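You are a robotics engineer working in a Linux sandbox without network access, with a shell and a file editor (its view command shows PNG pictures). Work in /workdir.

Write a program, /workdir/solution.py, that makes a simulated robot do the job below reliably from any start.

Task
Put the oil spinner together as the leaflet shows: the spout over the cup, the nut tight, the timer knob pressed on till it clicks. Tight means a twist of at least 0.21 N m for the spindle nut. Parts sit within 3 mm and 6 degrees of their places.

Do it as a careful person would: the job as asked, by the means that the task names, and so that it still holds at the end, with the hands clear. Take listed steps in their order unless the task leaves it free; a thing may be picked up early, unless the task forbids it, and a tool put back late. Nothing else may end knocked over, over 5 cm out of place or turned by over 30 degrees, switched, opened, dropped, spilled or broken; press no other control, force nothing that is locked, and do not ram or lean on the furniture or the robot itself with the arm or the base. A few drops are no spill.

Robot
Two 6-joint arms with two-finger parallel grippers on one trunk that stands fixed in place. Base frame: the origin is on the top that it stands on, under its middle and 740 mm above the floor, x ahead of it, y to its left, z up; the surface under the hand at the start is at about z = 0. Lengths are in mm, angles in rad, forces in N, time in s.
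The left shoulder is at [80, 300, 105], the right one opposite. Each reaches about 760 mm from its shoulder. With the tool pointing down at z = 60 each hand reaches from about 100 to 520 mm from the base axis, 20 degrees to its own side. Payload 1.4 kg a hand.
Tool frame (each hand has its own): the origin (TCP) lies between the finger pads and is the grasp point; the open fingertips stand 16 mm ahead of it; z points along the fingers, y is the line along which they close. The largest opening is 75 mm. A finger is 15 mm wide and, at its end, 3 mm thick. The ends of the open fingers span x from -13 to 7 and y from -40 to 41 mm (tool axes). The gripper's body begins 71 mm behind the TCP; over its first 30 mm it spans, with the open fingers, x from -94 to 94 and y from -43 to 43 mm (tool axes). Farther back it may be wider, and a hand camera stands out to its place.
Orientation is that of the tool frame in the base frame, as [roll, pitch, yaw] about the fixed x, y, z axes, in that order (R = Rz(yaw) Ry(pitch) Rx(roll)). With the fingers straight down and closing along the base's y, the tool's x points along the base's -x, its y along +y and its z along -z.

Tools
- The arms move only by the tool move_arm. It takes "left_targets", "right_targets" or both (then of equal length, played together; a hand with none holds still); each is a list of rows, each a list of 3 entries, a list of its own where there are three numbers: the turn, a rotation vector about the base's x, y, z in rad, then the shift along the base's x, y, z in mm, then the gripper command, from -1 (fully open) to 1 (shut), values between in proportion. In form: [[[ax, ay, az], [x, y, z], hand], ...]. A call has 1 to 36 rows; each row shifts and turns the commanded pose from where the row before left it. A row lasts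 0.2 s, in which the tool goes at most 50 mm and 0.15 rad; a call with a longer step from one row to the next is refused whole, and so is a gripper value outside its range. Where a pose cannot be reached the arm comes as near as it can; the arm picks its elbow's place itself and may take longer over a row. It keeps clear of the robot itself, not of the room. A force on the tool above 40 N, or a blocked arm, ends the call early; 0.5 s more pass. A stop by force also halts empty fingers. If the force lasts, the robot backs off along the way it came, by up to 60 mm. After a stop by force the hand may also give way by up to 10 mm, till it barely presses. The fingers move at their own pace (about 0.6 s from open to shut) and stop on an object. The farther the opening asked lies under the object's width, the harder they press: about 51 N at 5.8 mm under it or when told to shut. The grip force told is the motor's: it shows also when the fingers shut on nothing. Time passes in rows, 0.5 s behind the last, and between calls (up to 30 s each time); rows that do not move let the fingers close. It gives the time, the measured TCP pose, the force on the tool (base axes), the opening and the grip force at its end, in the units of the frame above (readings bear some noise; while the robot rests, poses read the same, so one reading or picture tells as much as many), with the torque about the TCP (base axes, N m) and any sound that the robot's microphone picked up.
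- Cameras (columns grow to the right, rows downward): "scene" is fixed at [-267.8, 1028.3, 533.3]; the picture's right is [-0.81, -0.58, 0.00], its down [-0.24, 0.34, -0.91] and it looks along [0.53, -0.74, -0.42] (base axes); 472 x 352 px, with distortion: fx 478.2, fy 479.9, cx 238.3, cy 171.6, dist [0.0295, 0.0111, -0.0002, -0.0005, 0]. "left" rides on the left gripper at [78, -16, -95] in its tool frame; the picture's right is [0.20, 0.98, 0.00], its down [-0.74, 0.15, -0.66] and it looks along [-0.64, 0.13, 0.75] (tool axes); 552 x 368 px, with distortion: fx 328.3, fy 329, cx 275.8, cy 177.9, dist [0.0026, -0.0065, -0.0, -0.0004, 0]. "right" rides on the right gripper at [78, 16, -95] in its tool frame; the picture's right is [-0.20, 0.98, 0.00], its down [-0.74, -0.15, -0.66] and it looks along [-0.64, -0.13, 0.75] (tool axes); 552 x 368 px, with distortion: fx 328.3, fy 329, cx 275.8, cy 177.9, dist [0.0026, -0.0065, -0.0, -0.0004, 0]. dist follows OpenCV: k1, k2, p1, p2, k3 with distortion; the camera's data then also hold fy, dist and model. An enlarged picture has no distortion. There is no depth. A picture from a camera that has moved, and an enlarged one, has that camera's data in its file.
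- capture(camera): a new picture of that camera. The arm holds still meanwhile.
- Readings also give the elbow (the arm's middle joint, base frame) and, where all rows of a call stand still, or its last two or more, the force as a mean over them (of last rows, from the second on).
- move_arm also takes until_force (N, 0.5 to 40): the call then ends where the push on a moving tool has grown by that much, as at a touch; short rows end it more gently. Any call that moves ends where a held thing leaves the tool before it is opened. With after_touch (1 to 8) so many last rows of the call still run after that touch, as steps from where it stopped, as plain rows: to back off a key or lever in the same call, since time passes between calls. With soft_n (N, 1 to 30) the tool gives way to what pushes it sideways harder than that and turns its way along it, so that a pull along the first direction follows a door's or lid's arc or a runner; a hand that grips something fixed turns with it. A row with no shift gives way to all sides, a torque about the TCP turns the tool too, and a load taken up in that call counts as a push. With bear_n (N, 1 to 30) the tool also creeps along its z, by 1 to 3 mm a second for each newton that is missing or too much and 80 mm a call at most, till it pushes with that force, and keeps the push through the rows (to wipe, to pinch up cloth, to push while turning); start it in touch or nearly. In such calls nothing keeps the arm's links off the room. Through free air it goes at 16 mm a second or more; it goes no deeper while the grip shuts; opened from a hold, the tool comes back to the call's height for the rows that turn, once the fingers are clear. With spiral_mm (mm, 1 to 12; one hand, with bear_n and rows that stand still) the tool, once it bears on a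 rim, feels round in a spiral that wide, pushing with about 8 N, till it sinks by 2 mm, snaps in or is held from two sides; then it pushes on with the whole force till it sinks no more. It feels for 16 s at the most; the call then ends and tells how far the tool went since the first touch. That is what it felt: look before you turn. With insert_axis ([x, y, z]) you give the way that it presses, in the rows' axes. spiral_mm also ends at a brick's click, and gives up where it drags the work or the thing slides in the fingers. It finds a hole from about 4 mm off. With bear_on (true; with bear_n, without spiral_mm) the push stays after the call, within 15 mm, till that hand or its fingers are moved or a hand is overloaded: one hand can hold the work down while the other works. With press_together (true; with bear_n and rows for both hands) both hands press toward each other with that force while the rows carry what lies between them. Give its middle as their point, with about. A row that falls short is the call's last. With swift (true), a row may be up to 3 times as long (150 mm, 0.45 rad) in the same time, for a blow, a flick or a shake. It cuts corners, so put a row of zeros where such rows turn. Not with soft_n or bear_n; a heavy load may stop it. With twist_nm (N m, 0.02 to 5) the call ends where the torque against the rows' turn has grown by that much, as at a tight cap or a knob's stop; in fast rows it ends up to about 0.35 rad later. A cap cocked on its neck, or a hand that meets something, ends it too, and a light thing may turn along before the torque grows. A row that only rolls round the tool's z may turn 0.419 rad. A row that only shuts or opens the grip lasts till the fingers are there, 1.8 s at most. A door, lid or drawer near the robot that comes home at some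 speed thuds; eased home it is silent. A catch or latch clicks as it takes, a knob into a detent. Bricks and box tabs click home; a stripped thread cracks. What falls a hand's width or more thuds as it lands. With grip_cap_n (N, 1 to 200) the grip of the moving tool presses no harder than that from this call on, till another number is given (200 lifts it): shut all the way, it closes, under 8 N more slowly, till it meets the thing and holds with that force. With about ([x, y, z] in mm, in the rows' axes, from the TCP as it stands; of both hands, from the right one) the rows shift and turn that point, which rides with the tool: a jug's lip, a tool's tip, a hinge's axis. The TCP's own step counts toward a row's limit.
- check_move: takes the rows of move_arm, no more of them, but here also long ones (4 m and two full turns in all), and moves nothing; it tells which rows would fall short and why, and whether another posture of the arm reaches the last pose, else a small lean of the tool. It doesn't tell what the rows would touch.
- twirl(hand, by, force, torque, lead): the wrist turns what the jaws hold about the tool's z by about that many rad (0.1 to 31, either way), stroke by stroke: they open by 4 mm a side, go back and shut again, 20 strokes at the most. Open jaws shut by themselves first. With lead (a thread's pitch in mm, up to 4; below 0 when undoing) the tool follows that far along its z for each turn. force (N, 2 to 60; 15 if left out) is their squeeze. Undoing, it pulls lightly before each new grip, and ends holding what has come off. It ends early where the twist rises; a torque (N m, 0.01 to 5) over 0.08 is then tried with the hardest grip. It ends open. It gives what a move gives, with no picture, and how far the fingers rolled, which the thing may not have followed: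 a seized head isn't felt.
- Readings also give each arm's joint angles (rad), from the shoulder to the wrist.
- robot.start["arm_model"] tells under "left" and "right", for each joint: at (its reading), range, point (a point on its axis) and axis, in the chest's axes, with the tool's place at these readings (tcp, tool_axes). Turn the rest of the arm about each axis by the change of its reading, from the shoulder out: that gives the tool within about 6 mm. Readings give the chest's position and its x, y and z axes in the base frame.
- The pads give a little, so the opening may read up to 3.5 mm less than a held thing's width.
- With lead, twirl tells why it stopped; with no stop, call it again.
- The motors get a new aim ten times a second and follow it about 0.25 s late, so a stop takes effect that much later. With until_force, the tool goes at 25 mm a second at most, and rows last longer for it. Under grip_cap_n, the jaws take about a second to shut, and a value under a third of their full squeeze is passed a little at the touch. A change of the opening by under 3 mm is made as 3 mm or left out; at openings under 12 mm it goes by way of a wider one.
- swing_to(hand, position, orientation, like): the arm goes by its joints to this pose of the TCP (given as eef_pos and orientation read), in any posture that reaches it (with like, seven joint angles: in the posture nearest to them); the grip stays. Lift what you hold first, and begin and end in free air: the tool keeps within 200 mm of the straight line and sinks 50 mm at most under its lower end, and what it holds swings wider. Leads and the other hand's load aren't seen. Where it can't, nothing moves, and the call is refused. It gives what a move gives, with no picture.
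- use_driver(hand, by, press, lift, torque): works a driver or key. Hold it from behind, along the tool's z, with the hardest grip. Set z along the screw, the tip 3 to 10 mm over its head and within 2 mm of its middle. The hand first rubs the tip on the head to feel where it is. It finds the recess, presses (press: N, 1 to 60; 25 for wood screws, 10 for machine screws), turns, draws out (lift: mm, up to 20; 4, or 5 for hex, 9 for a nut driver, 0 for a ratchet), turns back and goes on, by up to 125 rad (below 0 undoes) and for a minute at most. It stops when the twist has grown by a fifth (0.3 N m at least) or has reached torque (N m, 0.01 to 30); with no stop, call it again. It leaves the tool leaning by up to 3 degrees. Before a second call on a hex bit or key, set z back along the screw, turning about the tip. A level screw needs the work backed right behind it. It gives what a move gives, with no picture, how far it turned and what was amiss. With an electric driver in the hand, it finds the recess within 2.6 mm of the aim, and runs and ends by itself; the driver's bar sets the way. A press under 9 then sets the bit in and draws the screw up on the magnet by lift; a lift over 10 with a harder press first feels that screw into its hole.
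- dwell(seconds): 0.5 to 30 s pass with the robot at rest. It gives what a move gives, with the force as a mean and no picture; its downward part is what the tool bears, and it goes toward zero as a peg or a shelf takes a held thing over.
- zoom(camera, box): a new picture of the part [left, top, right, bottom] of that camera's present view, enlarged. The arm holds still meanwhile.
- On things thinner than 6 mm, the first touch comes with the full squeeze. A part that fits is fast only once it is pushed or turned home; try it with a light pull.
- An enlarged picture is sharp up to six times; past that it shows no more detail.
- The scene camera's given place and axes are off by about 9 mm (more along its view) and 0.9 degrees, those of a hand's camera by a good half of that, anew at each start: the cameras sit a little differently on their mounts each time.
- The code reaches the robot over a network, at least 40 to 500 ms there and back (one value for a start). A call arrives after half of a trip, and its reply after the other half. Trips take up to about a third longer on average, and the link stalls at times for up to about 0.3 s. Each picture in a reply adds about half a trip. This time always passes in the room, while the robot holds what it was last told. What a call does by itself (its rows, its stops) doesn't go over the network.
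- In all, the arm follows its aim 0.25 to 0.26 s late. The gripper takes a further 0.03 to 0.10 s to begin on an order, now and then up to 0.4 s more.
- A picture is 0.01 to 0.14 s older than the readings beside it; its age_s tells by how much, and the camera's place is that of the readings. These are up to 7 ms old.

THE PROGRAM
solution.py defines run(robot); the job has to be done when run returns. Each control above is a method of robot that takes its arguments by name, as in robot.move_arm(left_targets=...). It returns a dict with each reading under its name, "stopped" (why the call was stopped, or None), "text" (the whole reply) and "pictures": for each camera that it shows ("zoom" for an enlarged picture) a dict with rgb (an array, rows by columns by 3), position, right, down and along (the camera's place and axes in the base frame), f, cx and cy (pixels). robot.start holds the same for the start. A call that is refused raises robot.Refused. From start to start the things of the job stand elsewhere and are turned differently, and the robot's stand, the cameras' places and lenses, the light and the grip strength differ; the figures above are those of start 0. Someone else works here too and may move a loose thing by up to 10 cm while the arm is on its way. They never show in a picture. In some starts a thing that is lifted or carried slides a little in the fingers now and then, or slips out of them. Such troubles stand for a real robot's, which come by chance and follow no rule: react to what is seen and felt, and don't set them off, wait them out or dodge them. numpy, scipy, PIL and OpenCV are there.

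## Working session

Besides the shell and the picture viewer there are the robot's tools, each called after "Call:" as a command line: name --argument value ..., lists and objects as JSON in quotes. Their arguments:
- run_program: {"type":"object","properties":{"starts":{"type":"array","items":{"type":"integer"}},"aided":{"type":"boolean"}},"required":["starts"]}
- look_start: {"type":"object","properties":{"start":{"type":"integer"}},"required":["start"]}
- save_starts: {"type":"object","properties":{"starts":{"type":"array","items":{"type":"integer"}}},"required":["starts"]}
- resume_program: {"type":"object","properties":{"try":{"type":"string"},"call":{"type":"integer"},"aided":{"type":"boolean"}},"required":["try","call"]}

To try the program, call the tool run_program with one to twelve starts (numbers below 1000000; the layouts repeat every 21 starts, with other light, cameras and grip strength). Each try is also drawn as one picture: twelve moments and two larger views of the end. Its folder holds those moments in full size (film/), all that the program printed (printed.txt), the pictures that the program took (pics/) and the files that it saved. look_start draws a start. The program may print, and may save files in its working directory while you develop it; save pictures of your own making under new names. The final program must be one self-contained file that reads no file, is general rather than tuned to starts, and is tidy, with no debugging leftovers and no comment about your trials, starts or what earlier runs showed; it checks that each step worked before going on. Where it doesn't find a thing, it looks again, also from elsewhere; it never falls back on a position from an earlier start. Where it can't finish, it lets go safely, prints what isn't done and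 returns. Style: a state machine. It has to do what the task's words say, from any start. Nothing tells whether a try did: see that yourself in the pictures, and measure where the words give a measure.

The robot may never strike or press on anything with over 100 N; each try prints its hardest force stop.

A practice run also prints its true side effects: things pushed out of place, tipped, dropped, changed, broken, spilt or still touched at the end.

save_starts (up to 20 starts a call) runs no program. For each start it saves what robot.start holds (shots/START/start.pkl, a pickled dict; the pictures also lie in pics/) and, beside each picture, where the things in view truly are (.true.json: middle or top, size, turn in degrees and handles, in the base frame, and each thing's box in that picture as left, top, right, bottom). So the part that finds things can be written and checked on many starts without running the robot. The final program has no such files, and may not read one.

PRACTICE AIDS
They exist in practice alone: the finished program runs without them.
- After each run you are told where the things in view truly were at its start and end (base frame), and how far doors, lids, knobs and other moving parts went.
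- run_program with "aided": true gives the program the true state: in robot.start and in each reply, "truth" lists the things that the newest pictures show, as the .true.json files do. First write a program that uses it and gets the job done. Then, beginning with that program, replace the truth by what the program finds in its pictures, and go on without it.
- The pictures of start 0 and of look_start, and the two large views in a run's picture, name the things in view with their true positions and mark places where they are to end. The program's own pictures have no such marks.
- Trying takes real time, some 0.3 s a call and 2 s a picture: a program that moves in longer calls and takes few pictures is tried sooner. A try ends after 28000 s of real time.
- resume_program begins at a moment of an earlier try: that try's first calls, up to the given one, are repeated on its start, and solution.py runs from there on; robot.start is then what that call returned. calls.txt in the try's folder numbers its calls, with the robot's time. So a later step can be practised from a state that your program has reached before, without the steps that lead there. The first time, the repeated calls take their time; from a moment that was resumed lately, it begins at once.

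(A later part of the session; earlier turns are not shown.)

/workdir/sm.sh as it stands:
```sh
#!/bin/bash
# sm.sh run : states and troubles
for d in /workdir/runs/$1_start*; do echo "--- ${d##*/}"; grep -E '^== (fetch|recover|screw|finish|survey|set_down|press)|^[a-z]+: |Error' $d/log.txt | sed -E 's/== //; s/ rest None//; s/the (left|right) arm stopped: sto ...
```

```bash
cd /workdir; ./sm.sh 020 2>&1 | cut -c1-260 | head -220
```

```text
--- 020_start13
survey base #21 t54 | cup #70 t201 left/-0 m11 | knob: it is no longer where it lay | knob #120 t344 left/-30 m9 rest [255. 100.   4.] | set_down knob #132 t360 | drum #148 t400 left/50 m13 rest [440.2 368.1   8.4] | set_down drum #159 t417 | drum #174 t449 le
--- 020_start14
survey base #24 t62 | cup #52 t152 left/35 m22 | knob #83 t202 right/-25 m8 rest [ 477.5 -151.5   60.1] | set_down knob #96 t222 | drum #119 t271 left/50 m12 rest [438.3 166.7   5.8] | set_down drum #131 t291 | drum #146 t320 right/55 m14 | seal #187 t390 righ
--- 020_start15
survey base #19 t39 | cup #38 t93 left/35 m22 | drum #82 t169 left/45 m20 rest [458.4 409.8   5.8] | set_down drum #93 t186 | drum #107 t212 left/45 m22 | seal #149 t278 left/25 m11 | hub #189 t336 left/25 m11 | basket #232 t399 left/35 m9 | basket: the left a
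--- 020_start17
survey base #16 t39 | cup #31 t78 left/15 m19 | cup:  the held thing left the tool | cup #52 t112 left/15 m19 | knob #91 t201 left/-0 m8 rest [123.6  51.1  60.3] | knob: it is no longer where it lay | knob #106 t255 left/-0 m8 rest [123.5  51.3  60.3] | set_do
--- 020_start18
survey base #21 t52 | cup #37 t99 left/25 m17 rest [180.  75.   4.] | set_down cup #47 t112 | cup #63 t147 right/15 m19 | drum #104 t210 left/50 m22 | seal #147 t283 left/35 m11 | hub #194 t356 left/35 m12 | basket #233 t414 right/35 m9 | nut #274 t483 right/3
--- 020_start19
survey base #16 t38 | cup #47 t120 left/40 m19 | drum #85 t185 left/45 m22 | seal #130 t269 left/25 m11 | hub #164 t332 left/25 m12 | basket #203 t394 left/35 m9 | basket: the left arm stopped: out of reach | nut #246 t470 left/30 m14 | screw nut #277 t513 | l
--- 020_start2
survey base #19 t45 | cup #40 t112 left/10 m22 | drum #78 t169 left/50 m22 | seal #116 t239 left/30 m10 | hub #150 t304 left/30 m12 | basket #183 t361 left/35 m9 | nut #215 t417 left/40 m13 | screw nut #248 t463 | lid #366 t694 right/60 m21 | knob #418 t771 le
--- 020_start3
survey base #21 t56 | cup #47 t128 left/25 m20 rest [230.  50.   4.] | set_down cup #57 t141 | cup #73 t177 right/10 m22 | cup: it is no longer where it lay | cup #91 t216 right/10 m22 | drum #134 t287 left/50 m15 | seal #178 t385 left/-0 m10 rest [305. 200.  
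--- 020_start5
survey base #25 t55 | cup #51 t123 left/35 m22 | knob #88 t185 left/25 m8 rest [493.1  24.2  60. ] | set_down knob #99 t203 | drum #124 t244 left/45 m20 rest [433.5 349.4   5.8] | set_down drum #135 t258 | drum #151 t286 left/45 m22 | seal #195 t357 left/25 m1
--- 020_start6
survey base #16 t38 | cup #63 t164 left/10 m22 | drum #108 t239 left/50 m13 rest [475.3 556.2   8. ] | set_down drum #121 t260 | drum #136 t292 left/45 m22 | seal #182 t390 left/5 m10 rest [ 130. -125.    4.] | seal: the left arm stopped: out of reach | seal #
--- 020_start7
survey base #16 t36 | cup: it is no longer where it lay | cup #37 t96 left/-5 m22 | knob #70 t169 left/-0 m8 rest [113.6  -2.   60.2] | set_down knob #83 t189 | drum #100 t219 left/45 m16 rest [426.1 466.6   8.3] | set_down drum #113 t237 | drum #127 t263 left
--- 020_start8
survey base #18 t42 | cup #41 t107 left/35 m16 | drum #81 t170 left/45 m22 | seal: it is no longer where it lay | seal #134 t276 left/25 m11 | hub #169 t356 left/-10 m5 rest [205. 100.   4.] | hub: it is no longer where it lay | hub #182 t391 left/-20 m11 rest
```

```bash
cd /workdir; wc -l dev/*.py | tail -50; cat lg.sh sm.sh mk.sh; cat dev/f_task.py
```

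```text
    26 dev/lint.py
    20 dev/off.py
    25 dev/offl.py
    11 dev/sh0.py
    16 dev/st.py
     4 dev/t1.py
    17 dev/t10.py
    26 dev/t11.py
    49 dev/t12.py
     9 dev/t13.py
    12 dev/t14.py
    16 dev/t15.py
    17 dev/t16.py
     8 dev/t17.py
    10 dev/t18.py
    17 dev/t19.py
    10 dev/t2.py
    19 dev/t20.py
    17 dev/t21.py
    21 dev/t22.py
    43 dev/t23.py
    55 dev/t24.py
    10 dev/t25.py
    24 dev/t26.py
    10 dev/t27.py
    17 dev/t28.py
    30 dev/t29.py
    22 dev/t3.py
    14 dev/t30.py
     9 dev/t31.py
    13 dev/t32.py
    16 dev/t33.py
    12 dev/t34.py
    10 dev/t35.py
    11 dev/t36.py
    22 dev/t37.py
     9 dev/t38.py
     9 dev/t4.py
    13 dev/t5.py
    13 dev/t6.py
    16 dev/t7.py
    15 dev/t8.py
    19 dev/t9.py
    11 dev/vis.py
     1 dev/x.py
    19 dev/x1.py
    45 dev/x2.py
    21 dev/xh.py
   100 dev/z_dev.py
  3648 total
#!/bin/bash
# lg.sh run [from-pattern] : condensed log
f=$(ls -d /workdir/runs/$1)/log.txt
if [ -n "$2" ]; then sed -n "/$2/,/${3:-^real}/p" $f; else cat $f; fi | { if [ -z "$V" ]; then grep -v -E '^  #[0-9]+[lr] [a-z]+ q[0-9. sn/-]+ +(err.*)?$|^  mount|^  settle|^gap'; else cat; fi; } | cut -c1-${W:-170}
#!/bin/bash
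# sm.sh run : states and troubles
for d in /workdir/runs/$1_start*; do echo "--- ${d##*/}"; grep -E '^== (fetch|recover|screw|finish|survey|set_down|press)|^[a-z]+: |Error' $d/log.txt | sed -E 's/== //; s/ rest None//; s/the (left|right) arm stopped: stopped in row [0-9]+ \([a-z ]+\)://; s/; the commanded.*//; s/ lean /\//; s/fetch //' | grep -v '^recover' | awk '{printf "%s | ", $0} END {print ""}' | cut -c1-${W:-1500}; done
#!/bin/bash
cd /workdir/dev; cat a_core.py b_shapes.py b_vision.py c_world.py d_motion.py e_eyes.py e_plan.py f_task.py z_dev.py "$@" > /workdir/solution.py; python3 -m py_compile /workdir/solution.py


# ---------------------------------------------------------------- the job

MOST_TROUBLES = 9
DRUM_PAUSE = 31.0
FORK_RISE = 12.0
NUT_PITCH = 1.3
SHORT_STROKE = 50 * DEG
TIGHT = 0.21


class Job:
    """The state machine: each state is a method that gives the next one, or None at the end."""

    def __init__(self, robot):
        self.robot, self.rng = robot, np.random.default_rng(1)
        start = robot.start
        mounts = {}
        for hand in HANDS:
            shot = start["pictures"][hand]
            axes = Rotation.from_matrix(np.column_stack([shot["right"], shot["down"], shot["along"]])).as_matrix()
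            mounts[hand] = inverse(tool_reading(hand, start)) @ frame(shot["position"], axes)
        self.world = World(mounts, {hand: joint_reading(hand, start) for hand in HANDS})
        self.arms = {hand: Arm(hand, robot, self.world, self.rng) for hand in HANDS}
        self.eyes = Eyes(robot, self.world, self.arms, self.rng)
        self.planner = Planner(self.world)
        self.to_do = list(ORDER)
        self.troubles = dict.fromkeys(SHAPES, 0)
        self.shunned = {name: [] for name in SHAPES}
        self.lay, self.rested = {}, set()
        self.taken_at, self.firm_strokes = 0.0, 0
        self.part, self.plan, self.goal = "base", None, None
        self.knob_ready, self.checked = False, True
        self.onward = self.find_spinner

    @property
    def arm(self):
        return self.arms[self.plan.hand]

    def run(self):
        state = self.prepare
        for _ in range(250):
            try:
                state = state()
            except (Trouble, self.robot.Refused) as trouble:
                print(f"{self.part}: {trouble}")
                self.troubles[self.part] += 1
                state = self.recover if self.troubles[self.part] < MOST_TROUBLES else None
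            if state is None:
                break
        self.finish()

    # ---- states

    def prepare(self):
        """Lifts both hands straight up out of whatever stands near them."""
        self.onward = self.prepare
        for hand, arm in self.arms.items():
            if arm.tool[2, 3] < 300:
                self.eyes.calibrate_mount(self.eyes.capture(hand) if self.troubles["base"] else self.eyes.blank[hand])
                tool, plane = forward(hand, arm.joints), turn(2, arm.joints[0])
                leans = plane @ turn(1, -np.arange(0, 80, 2) * DEG) @ plane.T @ tool[:3, :3]
                ways = [solve(hand, frame([*tool[:2, 3], z], leans)) for z in np.linspace(tool[2, 3], 330, 7)[1:]]
                arm.follow([way[np.argmax(joint_room(way).clip(None, 0.12))] for way in ways], 25)
        self.onward = self.find_spinner
        return self.find_spinner

    def find_spinner(self):
        """Finds the spinner and shows it to both cameras from several sides, which calibrates the arms."""
        eyes = self.eyes
        if not eyes.find(["base"], 10):
            raise Trouble("it is not to be seen")
        for hand in sorted(HANDS, key=lambda hand: self.arms[hand].parked):
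            self.arms[OTHER[hand]].park()
            apart = None
            for slopes in ((25, 50), (45, 85)):
                if eyes.view(hand, eyes.skin("base")[::5], (270, 420), slopes, apart=apart) is not None:
                    apart = self.world.camera(hand)[:3, 2]
                    picture = eyes.capture(hand)
                    eyes.calibrate_mount(picture)
                    eyes.track_all(picture)
        self.onward = self.survey
        return self.survey

    def survey(self):
        self.eyes.find(self.to_do, 20)
        self.onward = self.choose
        return self.choose

    def choose(self):
        """Picks the next part, makes sure where it lies, and plans its way."""
        if not self.to_do:
            return None
        self.part = self.to_do[0]
        if self.part == "drum" and not self.knob_ready:
            # Beside the drum the knob may need a steeper grip than the table allows, so it waits on the timer box.
            plan = self.planner.plan("knob", "knob" in self.rested) if self.eyes.find(["knob"], 8) else None
            self.knob_ready = plan is None or plan.rest is None or self.troubles["knob"] > 4
            self.part = "drum" if self.knob_ready else "knob"
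        name, eyes = self.part, self.eyes
        if not eyes.find(["base", name], 12):
            raise Trouble("it is not to be seen")
        if name == "drum" and not eyes.find_spout():
            raise Trouble("its spout is not to be seen")
        self.make_plan()
        before = self.world.pose(name)
        self.arms[OTHER[self.plan.hand]].park()
        self.arm.open()
        size = SHAPES[name].footprint
        if eyes.view(self.plan.hand, eyes.skin(name), (170 + size, 280 + 1.5 * size), (40, 85)) is not None:
            if name not in eyes.look(self.plan.hand):
                self.lose("it is no longer where it lay")
        if np.linalg.norm(to_twist(inverse(before) @ self.world.pose(name)) * [1, 1, 1, 60, 60, 0]) > 5:
            self.make_plan()
            self.arms[OTHER[self.plan.hand]].park()
        return self.fetch

    def fetch(self):
        """Closes in on the part under the camera's eye, grips it and lifts it."""
        name, arm, world, shape = self.part, self.arm, self.world, SHAPES[self.part]
        arm.open(open_gap(name, 16))
        self.shunned[name].append((arm.hand, self.plan.grasp))
        self.reach([world.pose(name) @ self.plan.grasp @ frame(-APPROACH * UP)])
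        for back, tolerance in ((14, 3.0), (0, 1.6)):
            if name not in self.eyes.look(arm.hand):
                self.lose("it is no longer where it lay")
            arm.settle(world.pose(name) @ self.plan.grasp @ frame(-back * UP), spread(tolerance, 1.2 * tolerance))
        self.eyes.look(arm.hand)
        arm.settle(world.pose(name) @ self.plan.grasp, spread(1.6, 2.0))
        arm.close(shape.squeeze)
        self.taken_at = world.position(name)[2]
        if self.taken_at < 3 * BOARD:
            self.lay[name] = frame([*world.position(name)[:2], BOARD / 2], turn(2, yaw_of(world.pose(name))))
        world.hand_over(name, arm.hand)
        world.loosen(name, world.about_pads(name, spread(2, [5, 3, 5] if name == "drum" else 3)))
        world.spin(name, 0, 4 * DEG)
        self.check_grip()
        self.lift()
        self.check_grip()
        if name not in self.eyes.look(arm.hand) and name == "drum":
            self.lose("it did not come along")
        self.shunned[name].pop()
        return self.carry if self.plan.rest is None else self.set_down

    def set_down(self):
        """Puts the part on a resting place, from where it can be taken in a better way."""
        name, arm, world = self.part, self.arm, self.world
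        self.arms[OTHER[arm.hand]].park()
        for rest in [self.plan.rest] + self.planner.resting_places(name, self.lay[name]):
            poses, margins = self.planner.resting_poses(arm.hand, name, rest)
            self.goal, ledge = inverse(world.pose("base")) @ poses[roomiest(margins)], rest[2, 3] > 3 * BOARD
            if margins.max() > 1 and (ledge or arm.go([self.tool_for(LIFT)])):
                break
        else:
            raise Trouble("the arm finds no place to set it down")
        if ledge:
            self.approach(LIFT / 3)
            self.align(LIFT / 3, (1.8, 2.0, 12.0))
            self.descend(-2.5)
            self.knob_ready = True
        else:
            self.check_grip()
            self.eyes.look(arm.hand)
            self.bring(10, (3.0, 1.5, 5.0))
            self.touch_down(18)
        self.release("base" if ledge else None, 16)
        world.loosen(name, np.diag(spread(2, 1) ** 2))
        self.rested.add(name)
        return self.choose

    def carry(self):
        """Brings the part over its seat and lines it up there; the drum also goes most of the way down the spindle."""
        name, arm, shape = self.part, self.arm, SHAPES[self.part]
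        self.goal, margin = self.planner.seating_pose(arm.hand, name)
        self.checked = False
        if name != "drum" or not self.over_seat() or self.from_seat()[2] > shape.hover - 20:
            if margin <= 0:
                self.plan.rest = self.lay[name]
                raise Trouble("it cannot be seated as it is held")
            self.approach(shape.hover)
            if name == "drum":
                self.align(shape.hover, (3.0, 1.5, 6.0))
        if name == "drum":
            self.goal = seat_of(name)
            arm.line(self.tool_for(DRUM_PAUSE), 14)
            self.show_spout()
        return self.enter

    def enter(self):
        """Lines the part up and lowers it past the edge that it must clear; where it lands on that, it tries anew."""
        name, shape = self.part, SHAPES[self.part]
        edge = FORK_RISE if name == "drum" else shape.hover - HOVER
        above, goal = DRUM_PAUSE if name == "drum" else edge + 5, self.goal
        for attempt in range(7):
            if attempt == 1 and name == "drum":
                self.show_spout()
            elif attempt > 1 and name == "drum":
                self.goal = goal @ frame(rot=turn(2, (-1) ** attempt * (attempt // 2) * 4 * DEG))
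            elif attempt > 1:
                self.goal = shifted(goal, shape.play[0] * turn(2, 2.4 * attempt)[0])
            self.align(above, shape.play)
            self.goal = goal
            self.descend(-3 if name == "drum" else edge - 9)
            self.watch()
            LOG("entered", self.miss(edge) * DG)
            if self.miss(edge)[2] < (-7 if name == "drum" else -3.7):
                return self.press if name == "knob" else self.lower
            self.check_grip()
            self.arm.line(shifted(self.arm.tool, -self.miss(above)[2] * UP), 8)
            self.arm.touching = False
        raise Trouble("it does not go in")

    def lower(self):
        """Lowers the part onto its seat, or as far down the spindle as the fingers reach, and lets go."""
        name, arm, shape = self.part, self.arm, SHAPES[self.part]
        if shape.entry == SPINDLE_TOP and name not in ("drum", "nut"):
            rises = np.arange(0, shape.fall + 1)
            tools = np.array([self.tool_for(rise) for rise in rises])
            spindle = apply(inverse(tools) @ self.world.pose("base"), [SPINDLE_TOP * UP])[:, 0, 2] - HOUSING[:, 2].max()
            free = np.minimum(spindle, self.world.clearance(arm.hand, arm.solve(tools), open_gap(name, 8), ignore=["base"]))
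            rise = rises[np.argmax(np.append(free[:-1] > 5, True))]
            arm.line(self.tool_for(rise or -2), 10)
            LOG("lowered", rise, self.miss(rise) * DG, FORCE(arm))
            if self.miss(rise)[2] > 6:
                raise Trouble("it sticks on the spindle")
        self.release("base", 8 if shape.fall else 14, min(shape.hover, 60) if name == "drum" else shape.hover)
        return self.screw if name == "nut" else self.check

    def screw(self):
        """Runs the nut down in long strokes until the twist rises, then draws it tight in short, slow ones."""
        world, shape = self.world, SHAPES["nut"]
        self.plan.hand, lean, first, last = self.planner.stroke()
        LOG("stroke", self.plan.hand, lean / DEG, first / DEG, last / DEG)
        arm, gap, middle = self.arm, open_gap("nut", 14), (first + last) / 2
        idle, firm = [0.08], self.firm_strokes > 0

        def grips(headings, rise=0.0, flatter=0.0):
            place = [*world.position("base")[:2], world.position("nut")[2] + shape.grip_height + rise]
            return frame(place, attitude(headings, lean + flatter * DEG)) @ frame(-PAD)

        def heading():
            return middle + wrap(np.arctan2(-arm.tool[0, 1], arm.tool[1, 1]) - middle)

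        def sweep(end, rise=0.0):
            return arm.solve(grips(np.linspace(heading(), end, 14)[1:], rise))

        self.arms[OTHER[arm.hand]].park()
        arm.open(gap)
        self.reach([grips(middle, 12, flatter) @ frame(-32 * UP) for flatter in range(0, 31, 5)])
        self.look_at_nut()
        arm.line(grips(middle))
        for stroke in range(44):
            start, end = (middle + SHORT_STROKE / 2, middle - SHORT_STROKE / 2) if firm else (first, last)
            arm.follow(sweep(start), 46)
            if stroke % 4 == 0:
                self.look_at_nut()
            arm.settle(grips(start), spread([3, 3, 2.5], 4))
            arm.touching = True
            arm.close(15 if stroke < 3 and not firm else 200)
            self.check_grip()
            stopped = arm.twist(sweep(end, -1), 22 if firm else 46, (1.5 if firm else 0.8) * TIGHT)
            twist, turned = arm.reply[arm.hand + "_ft_torque"][2], start - heading()
            LOG("turn", stroke, firm, stopped, f"{turned / DEG:.0f}", self.miss(0)[:3], FORCE(arm), offset(arm.tool, grips(heading())) * DG, TRUTH("nut"))
            arm.open(gap)
            arm.touching = False
            down = self.miss(0)[2] < 2.5
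            tight = firm and stopped and down
            firm = stopped or twist - np.median(idle) > TIGHT / 2
            self.firm_strokes += firm and down
            if tight or self.firm_strokes > 7:
                arm.follow(sweep(middle, 3), 30)
                arm.withdraw()
                return self.check
            idle += [twist] * (not firm)
            sunk = np.clip(self.miss(0)[2], 0, NUT_PITCH * max(turned, 0) / (2 * PI))
            world.poses["nut"] = shifted(world.poses["nut"], -sunk * UP)
            world.loosen("nut", np.diag(spread([0.1, 0.1, 0.5], 0.2) ** 2))
        raise Trouble("it does not get tight")

    def press(self):
        """Pushes the knob straight down, harder and harder, until it clicks."""
        arm = self.arm
        joints, middle = arm.joints, apply(self.world.poses["knob"], [10 * UP])[0]
        arm.sounds = ""
        for force in range(8, 37, 4):
            arm.push(joints, middle, force)
            LOG("push", force, self.miss(0) * DG, FORCE(arm))
            clicked = "snap" in arm.sounds or "click" in arm.sounds
            if clicked:
                break
        arm.push(joints, middle, 0)
        if not clicked:
            raise Trouble("it does not click")
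        self.release("base", 8, SHAPES["knob"].hover + 8)
        return self.check

    def check(self):
        """Makes sure that the part sits in its place."""
        name, world, eyes = self.part, self.world, self.eyes
        shape = SHAPES[name]
        seat = frame(shape.seat, self.goal[:3, :3])
        world.put(name, world.pose("base") @ seat, spread([2, 2, 4], 2.5), "base")
        points = apply(world.pose(name), lathe((shape.radius, shape.height + 2), steps=12))
        wanted, seen, slopes = {name}, set(), (35, 80)
        if name == "drum":
            points, wanted, slopes = np.vstack([points[::2], self.spout_points()]), {name, "spout"}, (15, 65)
        for attempt, hand in enumerate((self.plan.hand, OTHER[self.plan.hand], self.plan.hand)):
            if attempt:
                self.arms[OTHER[hand]].park()
            if eyes.view(hand, points, (200 + shape.radius, 340 + shape.radius), slopes) is not None:
                seen |= eyes.look(hand, points, 60)
            miss = to_twist(inverse(seat) @ world.poses[name])
            LOG("CHECK", name, seen, miss * DG)
            right = (np.linalg.norm(miss[:2]) < 5 and -8 < miss[2] < 5.5
                     and np.linalg.norm(miss[3:6 if name == "drum" else 5]) < 4.5 * DEG)
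            if right and (wanted <= seen or attempt == 2 and name in seen):
                self.to_do.remove(name)
                self.checked = True
                return self.choose
        self.checked = True
        if name not in seen:
            self.lose("it is not to be seen in its place")
        raise Trouble("it does not sit right")

    def recover(self):
        """After a trouble: tries again with a part that is still in the fingers, else frees the hands."""
        name, world = self.part, self.world
        for arm in self.arms.values():
            arm.touching = False
        if world.carrier.get(name) in HANDS:
            if self.in_fingers():
                if self.troubles[name] % 3 == 0:
                    self.plan.rest = self.lay[name]
                self.lift()
                return self.carry if self.plan.rest is None else self.set_down
            self.doubt_place()
        for arm in self.arms.values():
            arm.open(min(arm.gap + 20, FULL_GAP))
            arm.withdraw()
        if name != "base" and name in world.poses and self.over_seat() and not self.checked:
            return self.screw if name == "nut" else self.check
        return self.onward

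    def finish(self):
        """Puts down what is still held, takes the hands clear, and tells how things stand."""
        steps = [arm.clear_away for arm in self.arms.values()]
        if self.world.carrier.get(self.part) in HANDS and self.in_fingers():
            self.plan.rest = self.lay[self.part]
            steps = [self.lift, self.set_down] + steps
        for step in steps:
            try:
                step()
            except (Trouble, self.robot.Refused) as trouble:
                print(trouble)
        print("Not done: " + ", ".join(self.to_do) if self.to_do else "The oil spinner is put together.")

    # ---- steps within states

    def make_plan(self):
        for daring in (0, 5, 10, 15):
            self.world.daring = daring
            self.plan = self.planner.plan(self.part, self.part in self.rested, self.shunned[self.part])
            if self.plan:
                return
        raise Trouble("no arm can bring it to its place")

    def doubt_place(self):
        """Gives up the belief about where the part is; it will be looked for on the table, from there on."""
        world, name = self.world, self.part
        world.put(name, frame([*world.position(name)[:2], BOARD / 2], turn(2, yaw_of(world.pose(name)))),
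                  lying_doubt(name, 12))
        world.evidence[name] = 0.0

    def lose(self, why):
        self.doubt_place()
        raise Trouble(why)

    def reach(self, poses):
        """Takes the hand to one of some poses; the other hand makes way if it must."""
        if not self.arm.go(poses):
            self.arms[OTHER[self.plan.hand]].park()
            if not self.arm.go(poses):
                raise Trouble(f"the {self.plan.hand} arm finds no free way")

    def in_fingers(self):
        LOG("gap", self.arm.gap, self.arm.reply[self.arm.hand + "_gripper_force"])
        if self.part == "drum":
            return self.arm.gap < 7 and self.world.sure("drum")
        return abs(self.arm.gap - SHAPES[self.part].grip_width + 1.5) < 6

    def check_grip(self):
        if not self.in_fingers():
            self.lose("it is not in the fingers")

    def from_seat(self):
        return (inverse(self.world.pose("base")) @ self.world.pose(self.part))[:3, 3] - SHAPES[self.part].seat

    def over_seat(self):
        return np.linalg.norm(self.from_seat()[:2]) < 12

    def lift(self):
        """Raises the held part off what it stood on, or off the spindle; a drum that stays on that, only a little."""
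        name, arm, pose = self.part, self.arm, self.world.pose(self.part)
        rise = self.taken_at + LIFT - pose[2, 3]
        if self.over_seat():
            rise = (DRUM_PAUSE if name == "drum" and self.plan.rest is None else SHAPES[name].hover) - self.from_seat()[2]
        if rise > 8:
            grasp = inverse(self.world.poses[name])
            tools = np.array([shifted(pose @ tipped(grasp, tip * DEG) @ grasp, rise * UP) for tip in (0, 3, 6, 9)])
            arm.line(tools[joint_room(arm.solve(tools)).clip(None, 0.02).argmax()], 10)

    def approach(self, rise):
        """Brings the part to some height over its goal, once a camera has shown the spinner to be where it was."""
        name, world = self.part, self.world
        outward = world.pose("base")[:3, 0] * np.sign(round(self.goal[0, 3]))
        for ups in ((70, 50, 30, 15, 0), (0, 8, 20))[int(self.goal[2, 3] + rise > SPINDLE_TOP):]:
            self.reach([shifted(self.tool_for(rise + up), out * outward) for up in ups for out in (0, 15)])
            self.check_grip()
            world.loosen(name, world.about_pads(name, spread(0.8, 1.5)))
            seen = self.eyes.look(self.plan.hand)
            if not {"base", name} <= seen or ups[0] == 0:
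                seen |= self.observe()
            if "base" not in seen:
                self.find_base()

    def look_at_nut(self):
        for _ in range(2):
            if "nut" in self.eyes.look(self.plan.hand):
                return
            self.world.loosen("nut", np.diag(spread([1, 1, 3], 1) ** 2))
        self.lose("it is not on the spindle")

    def spout_points(self):
        return apply(self.world.pose("drum"), block(np.linspace(98, 128, 6), (-7, 7), (3, 15)))

    def spout_view(self):
        """What the free hand's camera needs to tell where the spout points: not to see it level from the side."""
        return dict(hand=OTHER[self.plan.hand], targets=self.spout_points(), distances=(200, 560), slopes=(5, 75),
                    apart=self.world.pose("drum")[:3, 1], most_shared=0.82, margin=26)

    def show_spout(self):
        """Turns the drum on the spindle, if need be, until the free hand has seen where the spout points."""
        arm, world, other = self.arm, self.world, OTHER[self.plan.hand]
        axis, start, joints, options = world.position("base"), arm.tool, arm.joints, []

        def way(begin, end):
            return arm.solve(np.array([turned_about(start, axis, angle) for angle in np.linspace(begin, end, 16)]))

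        def turn_drum(begin, end):
            if begin != end:
                if world.clearance(arm.hand, way(begin, end)).min() < 8:
                    self.arms[other].park()
                arm.follow(way(begin, end)[1:], 20)

        for angle in np.array([0, 25, -25, 45, -45, 60, -60]) * DEG:
            path = way(0, angle)
            if not angle or joint_room(path).min() > 0.03 and world.clearance(arm.hand, path, ignore=[other]).min() > 4:
                world.joints[arm.hand] = path[-1]
                sees = next(self.eyes.viewpoints(**self.spout_view()), (None, np.zeros(1)))[1]
                options.append((min(sees.mean(), 0.8) - 0.1 * abs(angle), angle))
            if sum(score > 0.7 for score, _ in options) > 1:
                break
        world.joints[arm.hand], done = joints, 0.0
        LOG("spout views", [(round(s, 2), round(a / DEG)) for s, a in options])
        world.spin("drum", 0, 4 * DEG)
        for score, angle in sorted(options, reverse=True)[:3]:
            if score > 0.2:
                turn_drum(done, angle)
                done = angle
                if self.eyes.view(**self.spout_view()) is not None:
                    if "spout" in self.eyes.look(other, np.vstack([self.eyes.skin("drum"), self.spout_points()])):
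                        break
        turn_drum(done, 0.0)
        if done or self.arms[other].parked:
            self.observe()

    def find_base(self):
        self.world.evidence["base"] = min(self.world.evidence["base"], 0.7)
        if not self.eyes.find(["base"], 10):
            raise Trouble("the spinner is not to be seen")

    def tool_for(self, rise):
        """The tool's pose that holds the part at some height over its goal."""
        return self.world.pose("base") @ shifted(self.goal, rise * UP) @ inverse(self.world.poses[self.part])

    def miss(self, rise):
        """How far the part is from that pose, as a twist in the spinner's axes."""
        return offset(inverse(self.world.pose("base")) @ self.world.pose(self.part), shifted(self.goal, rise * UP))

    def work_points(self):
        """Points on the part and on what it is about to meet."""
        shape, base = SHAPES[self.part], self.world.pose("base")
        if self.part == "drum" and self.miss(0)[2] < 2 * DRUM_PAUSE:
            return np.vstack([self.spout_points(), apply(base, block([-100], (-10, 10), np.linspace(88, 103, 4))),
                              apply(base, lathe((95, 70), (95, 125), steps=6))])
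        entry = apply(base @ self.goal, lathe((6, shape.entry - shape.seat[2] - 2), steps=12))
        return np.vstack([self.eyes.skin(self.part)[::2], apply(base @ self.goal, shape.skin[::4]), entry])

    def observe(self, apart=None):
        """Sends the free hand to watch the work from the side."""
        size = min(SHAPES[self.part].footprint, 60)
        if apart is None:
            apart = self.world.position(self.part) - self.world.camera(self.plan.hand)[:3, 3]
        self.eyes.view(OTHER[self.plan.hand], self.work_points(), (190 + 1.5 * size, 330 + 1.5 * size), (5, 45),
                       apart=apart / np.linalg.norm(apart), margin=30)
        return self.watch()

    def watch(self):
        """Looks at the work with both cameras; gives the names of what was seen."""
        return self.eyes.look(self.plan.hand) | self.eyes.look(OTHER[self.plan.hand], self.work_points(), 25)

    def bring(self, rise, play):
        """Puts the held part at some height over its goal, as well as the readings tell."""
        tolerance = spread([play[0], play[0], 2.5], [play[1], play[1], play[2]])
        self.arm.settle(self.world.pose("base") @ shifted(self.goal, rise * UP), tolerance, self.world.poses[self.part])
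        return tolerance

    def doubt(self, tolerance):
        """How unsure the part's place over the spinner is, in tolerances, and in which direction most."""
        covariance = self.world.expect("base", self.part)[1]
        values, vectors = np.linalg.eigh(covariance[:2, :2])
        LOG("doubt", np.sqrt(np.diag(covariance)) * DG)
        return np.sqrt(values[1]) / tolerance[0], self.world.pose(self.part)[:3, :2] @ vectors[:, 1]

    def align(self, rise, play):
        """Corrects the held part's pose until the cameras show it straight over its goal."""
        for attempt in range(7):
            tolerance = self.bring(rise, play)
            seen = self.watch()
            self.check_grip()
            if not self.world.sure("base"):
                raise Trouble("the spinner is no longer where it stood")
            doubt, direction = self.doubt(tolerance)
            LOG("align", self.miss(rise) * DG, f"{doubt:.1f}", sorted(seen & {self.part, "base", "spout"}))
            if (doubt > 0.7 or self.part not in seen) and attempt in (0, 2, 4):
                self.observe(direction)
            elif self.part in seen and np.linalg.norm(self.miss(rise) / tolerance) < 1.4 + attempt / 6:
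                return
        raise Trouble("it does not line up")

    def descend(self, rise, pace=8.0):
        """Lowers the hand straight down, which leaves its sideways joints at rest."""
        self.arm.touching = True
        self.arm.line(shifted(self.arm.tool, -self.miss(rise)[2] * UP), pace)
        LOG("descend", rise, self.miss(rise) * DG, FORCE(self.arm))

    def touch_down(self, depth):
        """Lowers the hand in small steps until what it holds is borne from below, by depth at most."""
        arm, start = self.arm, self.arm.tool
        arm.touching = True
        for step in np.arange(6, depth + 1, 3):
            arm.line(shifted(start, -step * UP), 5)
            lag = arm.tool[2, 3] - start[2, 3] + step
            LOG("touch", step, f"lag {lag:.1f}", self.miss(0) * DG, FORCE(self.arm))
            if lag > 4.5:
                return

    def release(self, carrier, slack, rise=None):
        """Opens the fingers and takes them away, straight up to some height if one is given."""
        name, arm = self.part, self.arm
        lift = 0 if rise is None else -self.miss(rise)[2]
        arm.open(open_gap(name, slack))
        arm.touching = False
        arm.bias[:] = 0
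        self.world.hand_over(name, carrier)
        if lift:
            arm.line(shifted(arm.tool, lift * UP), 14)
        arm.withdraw()
```

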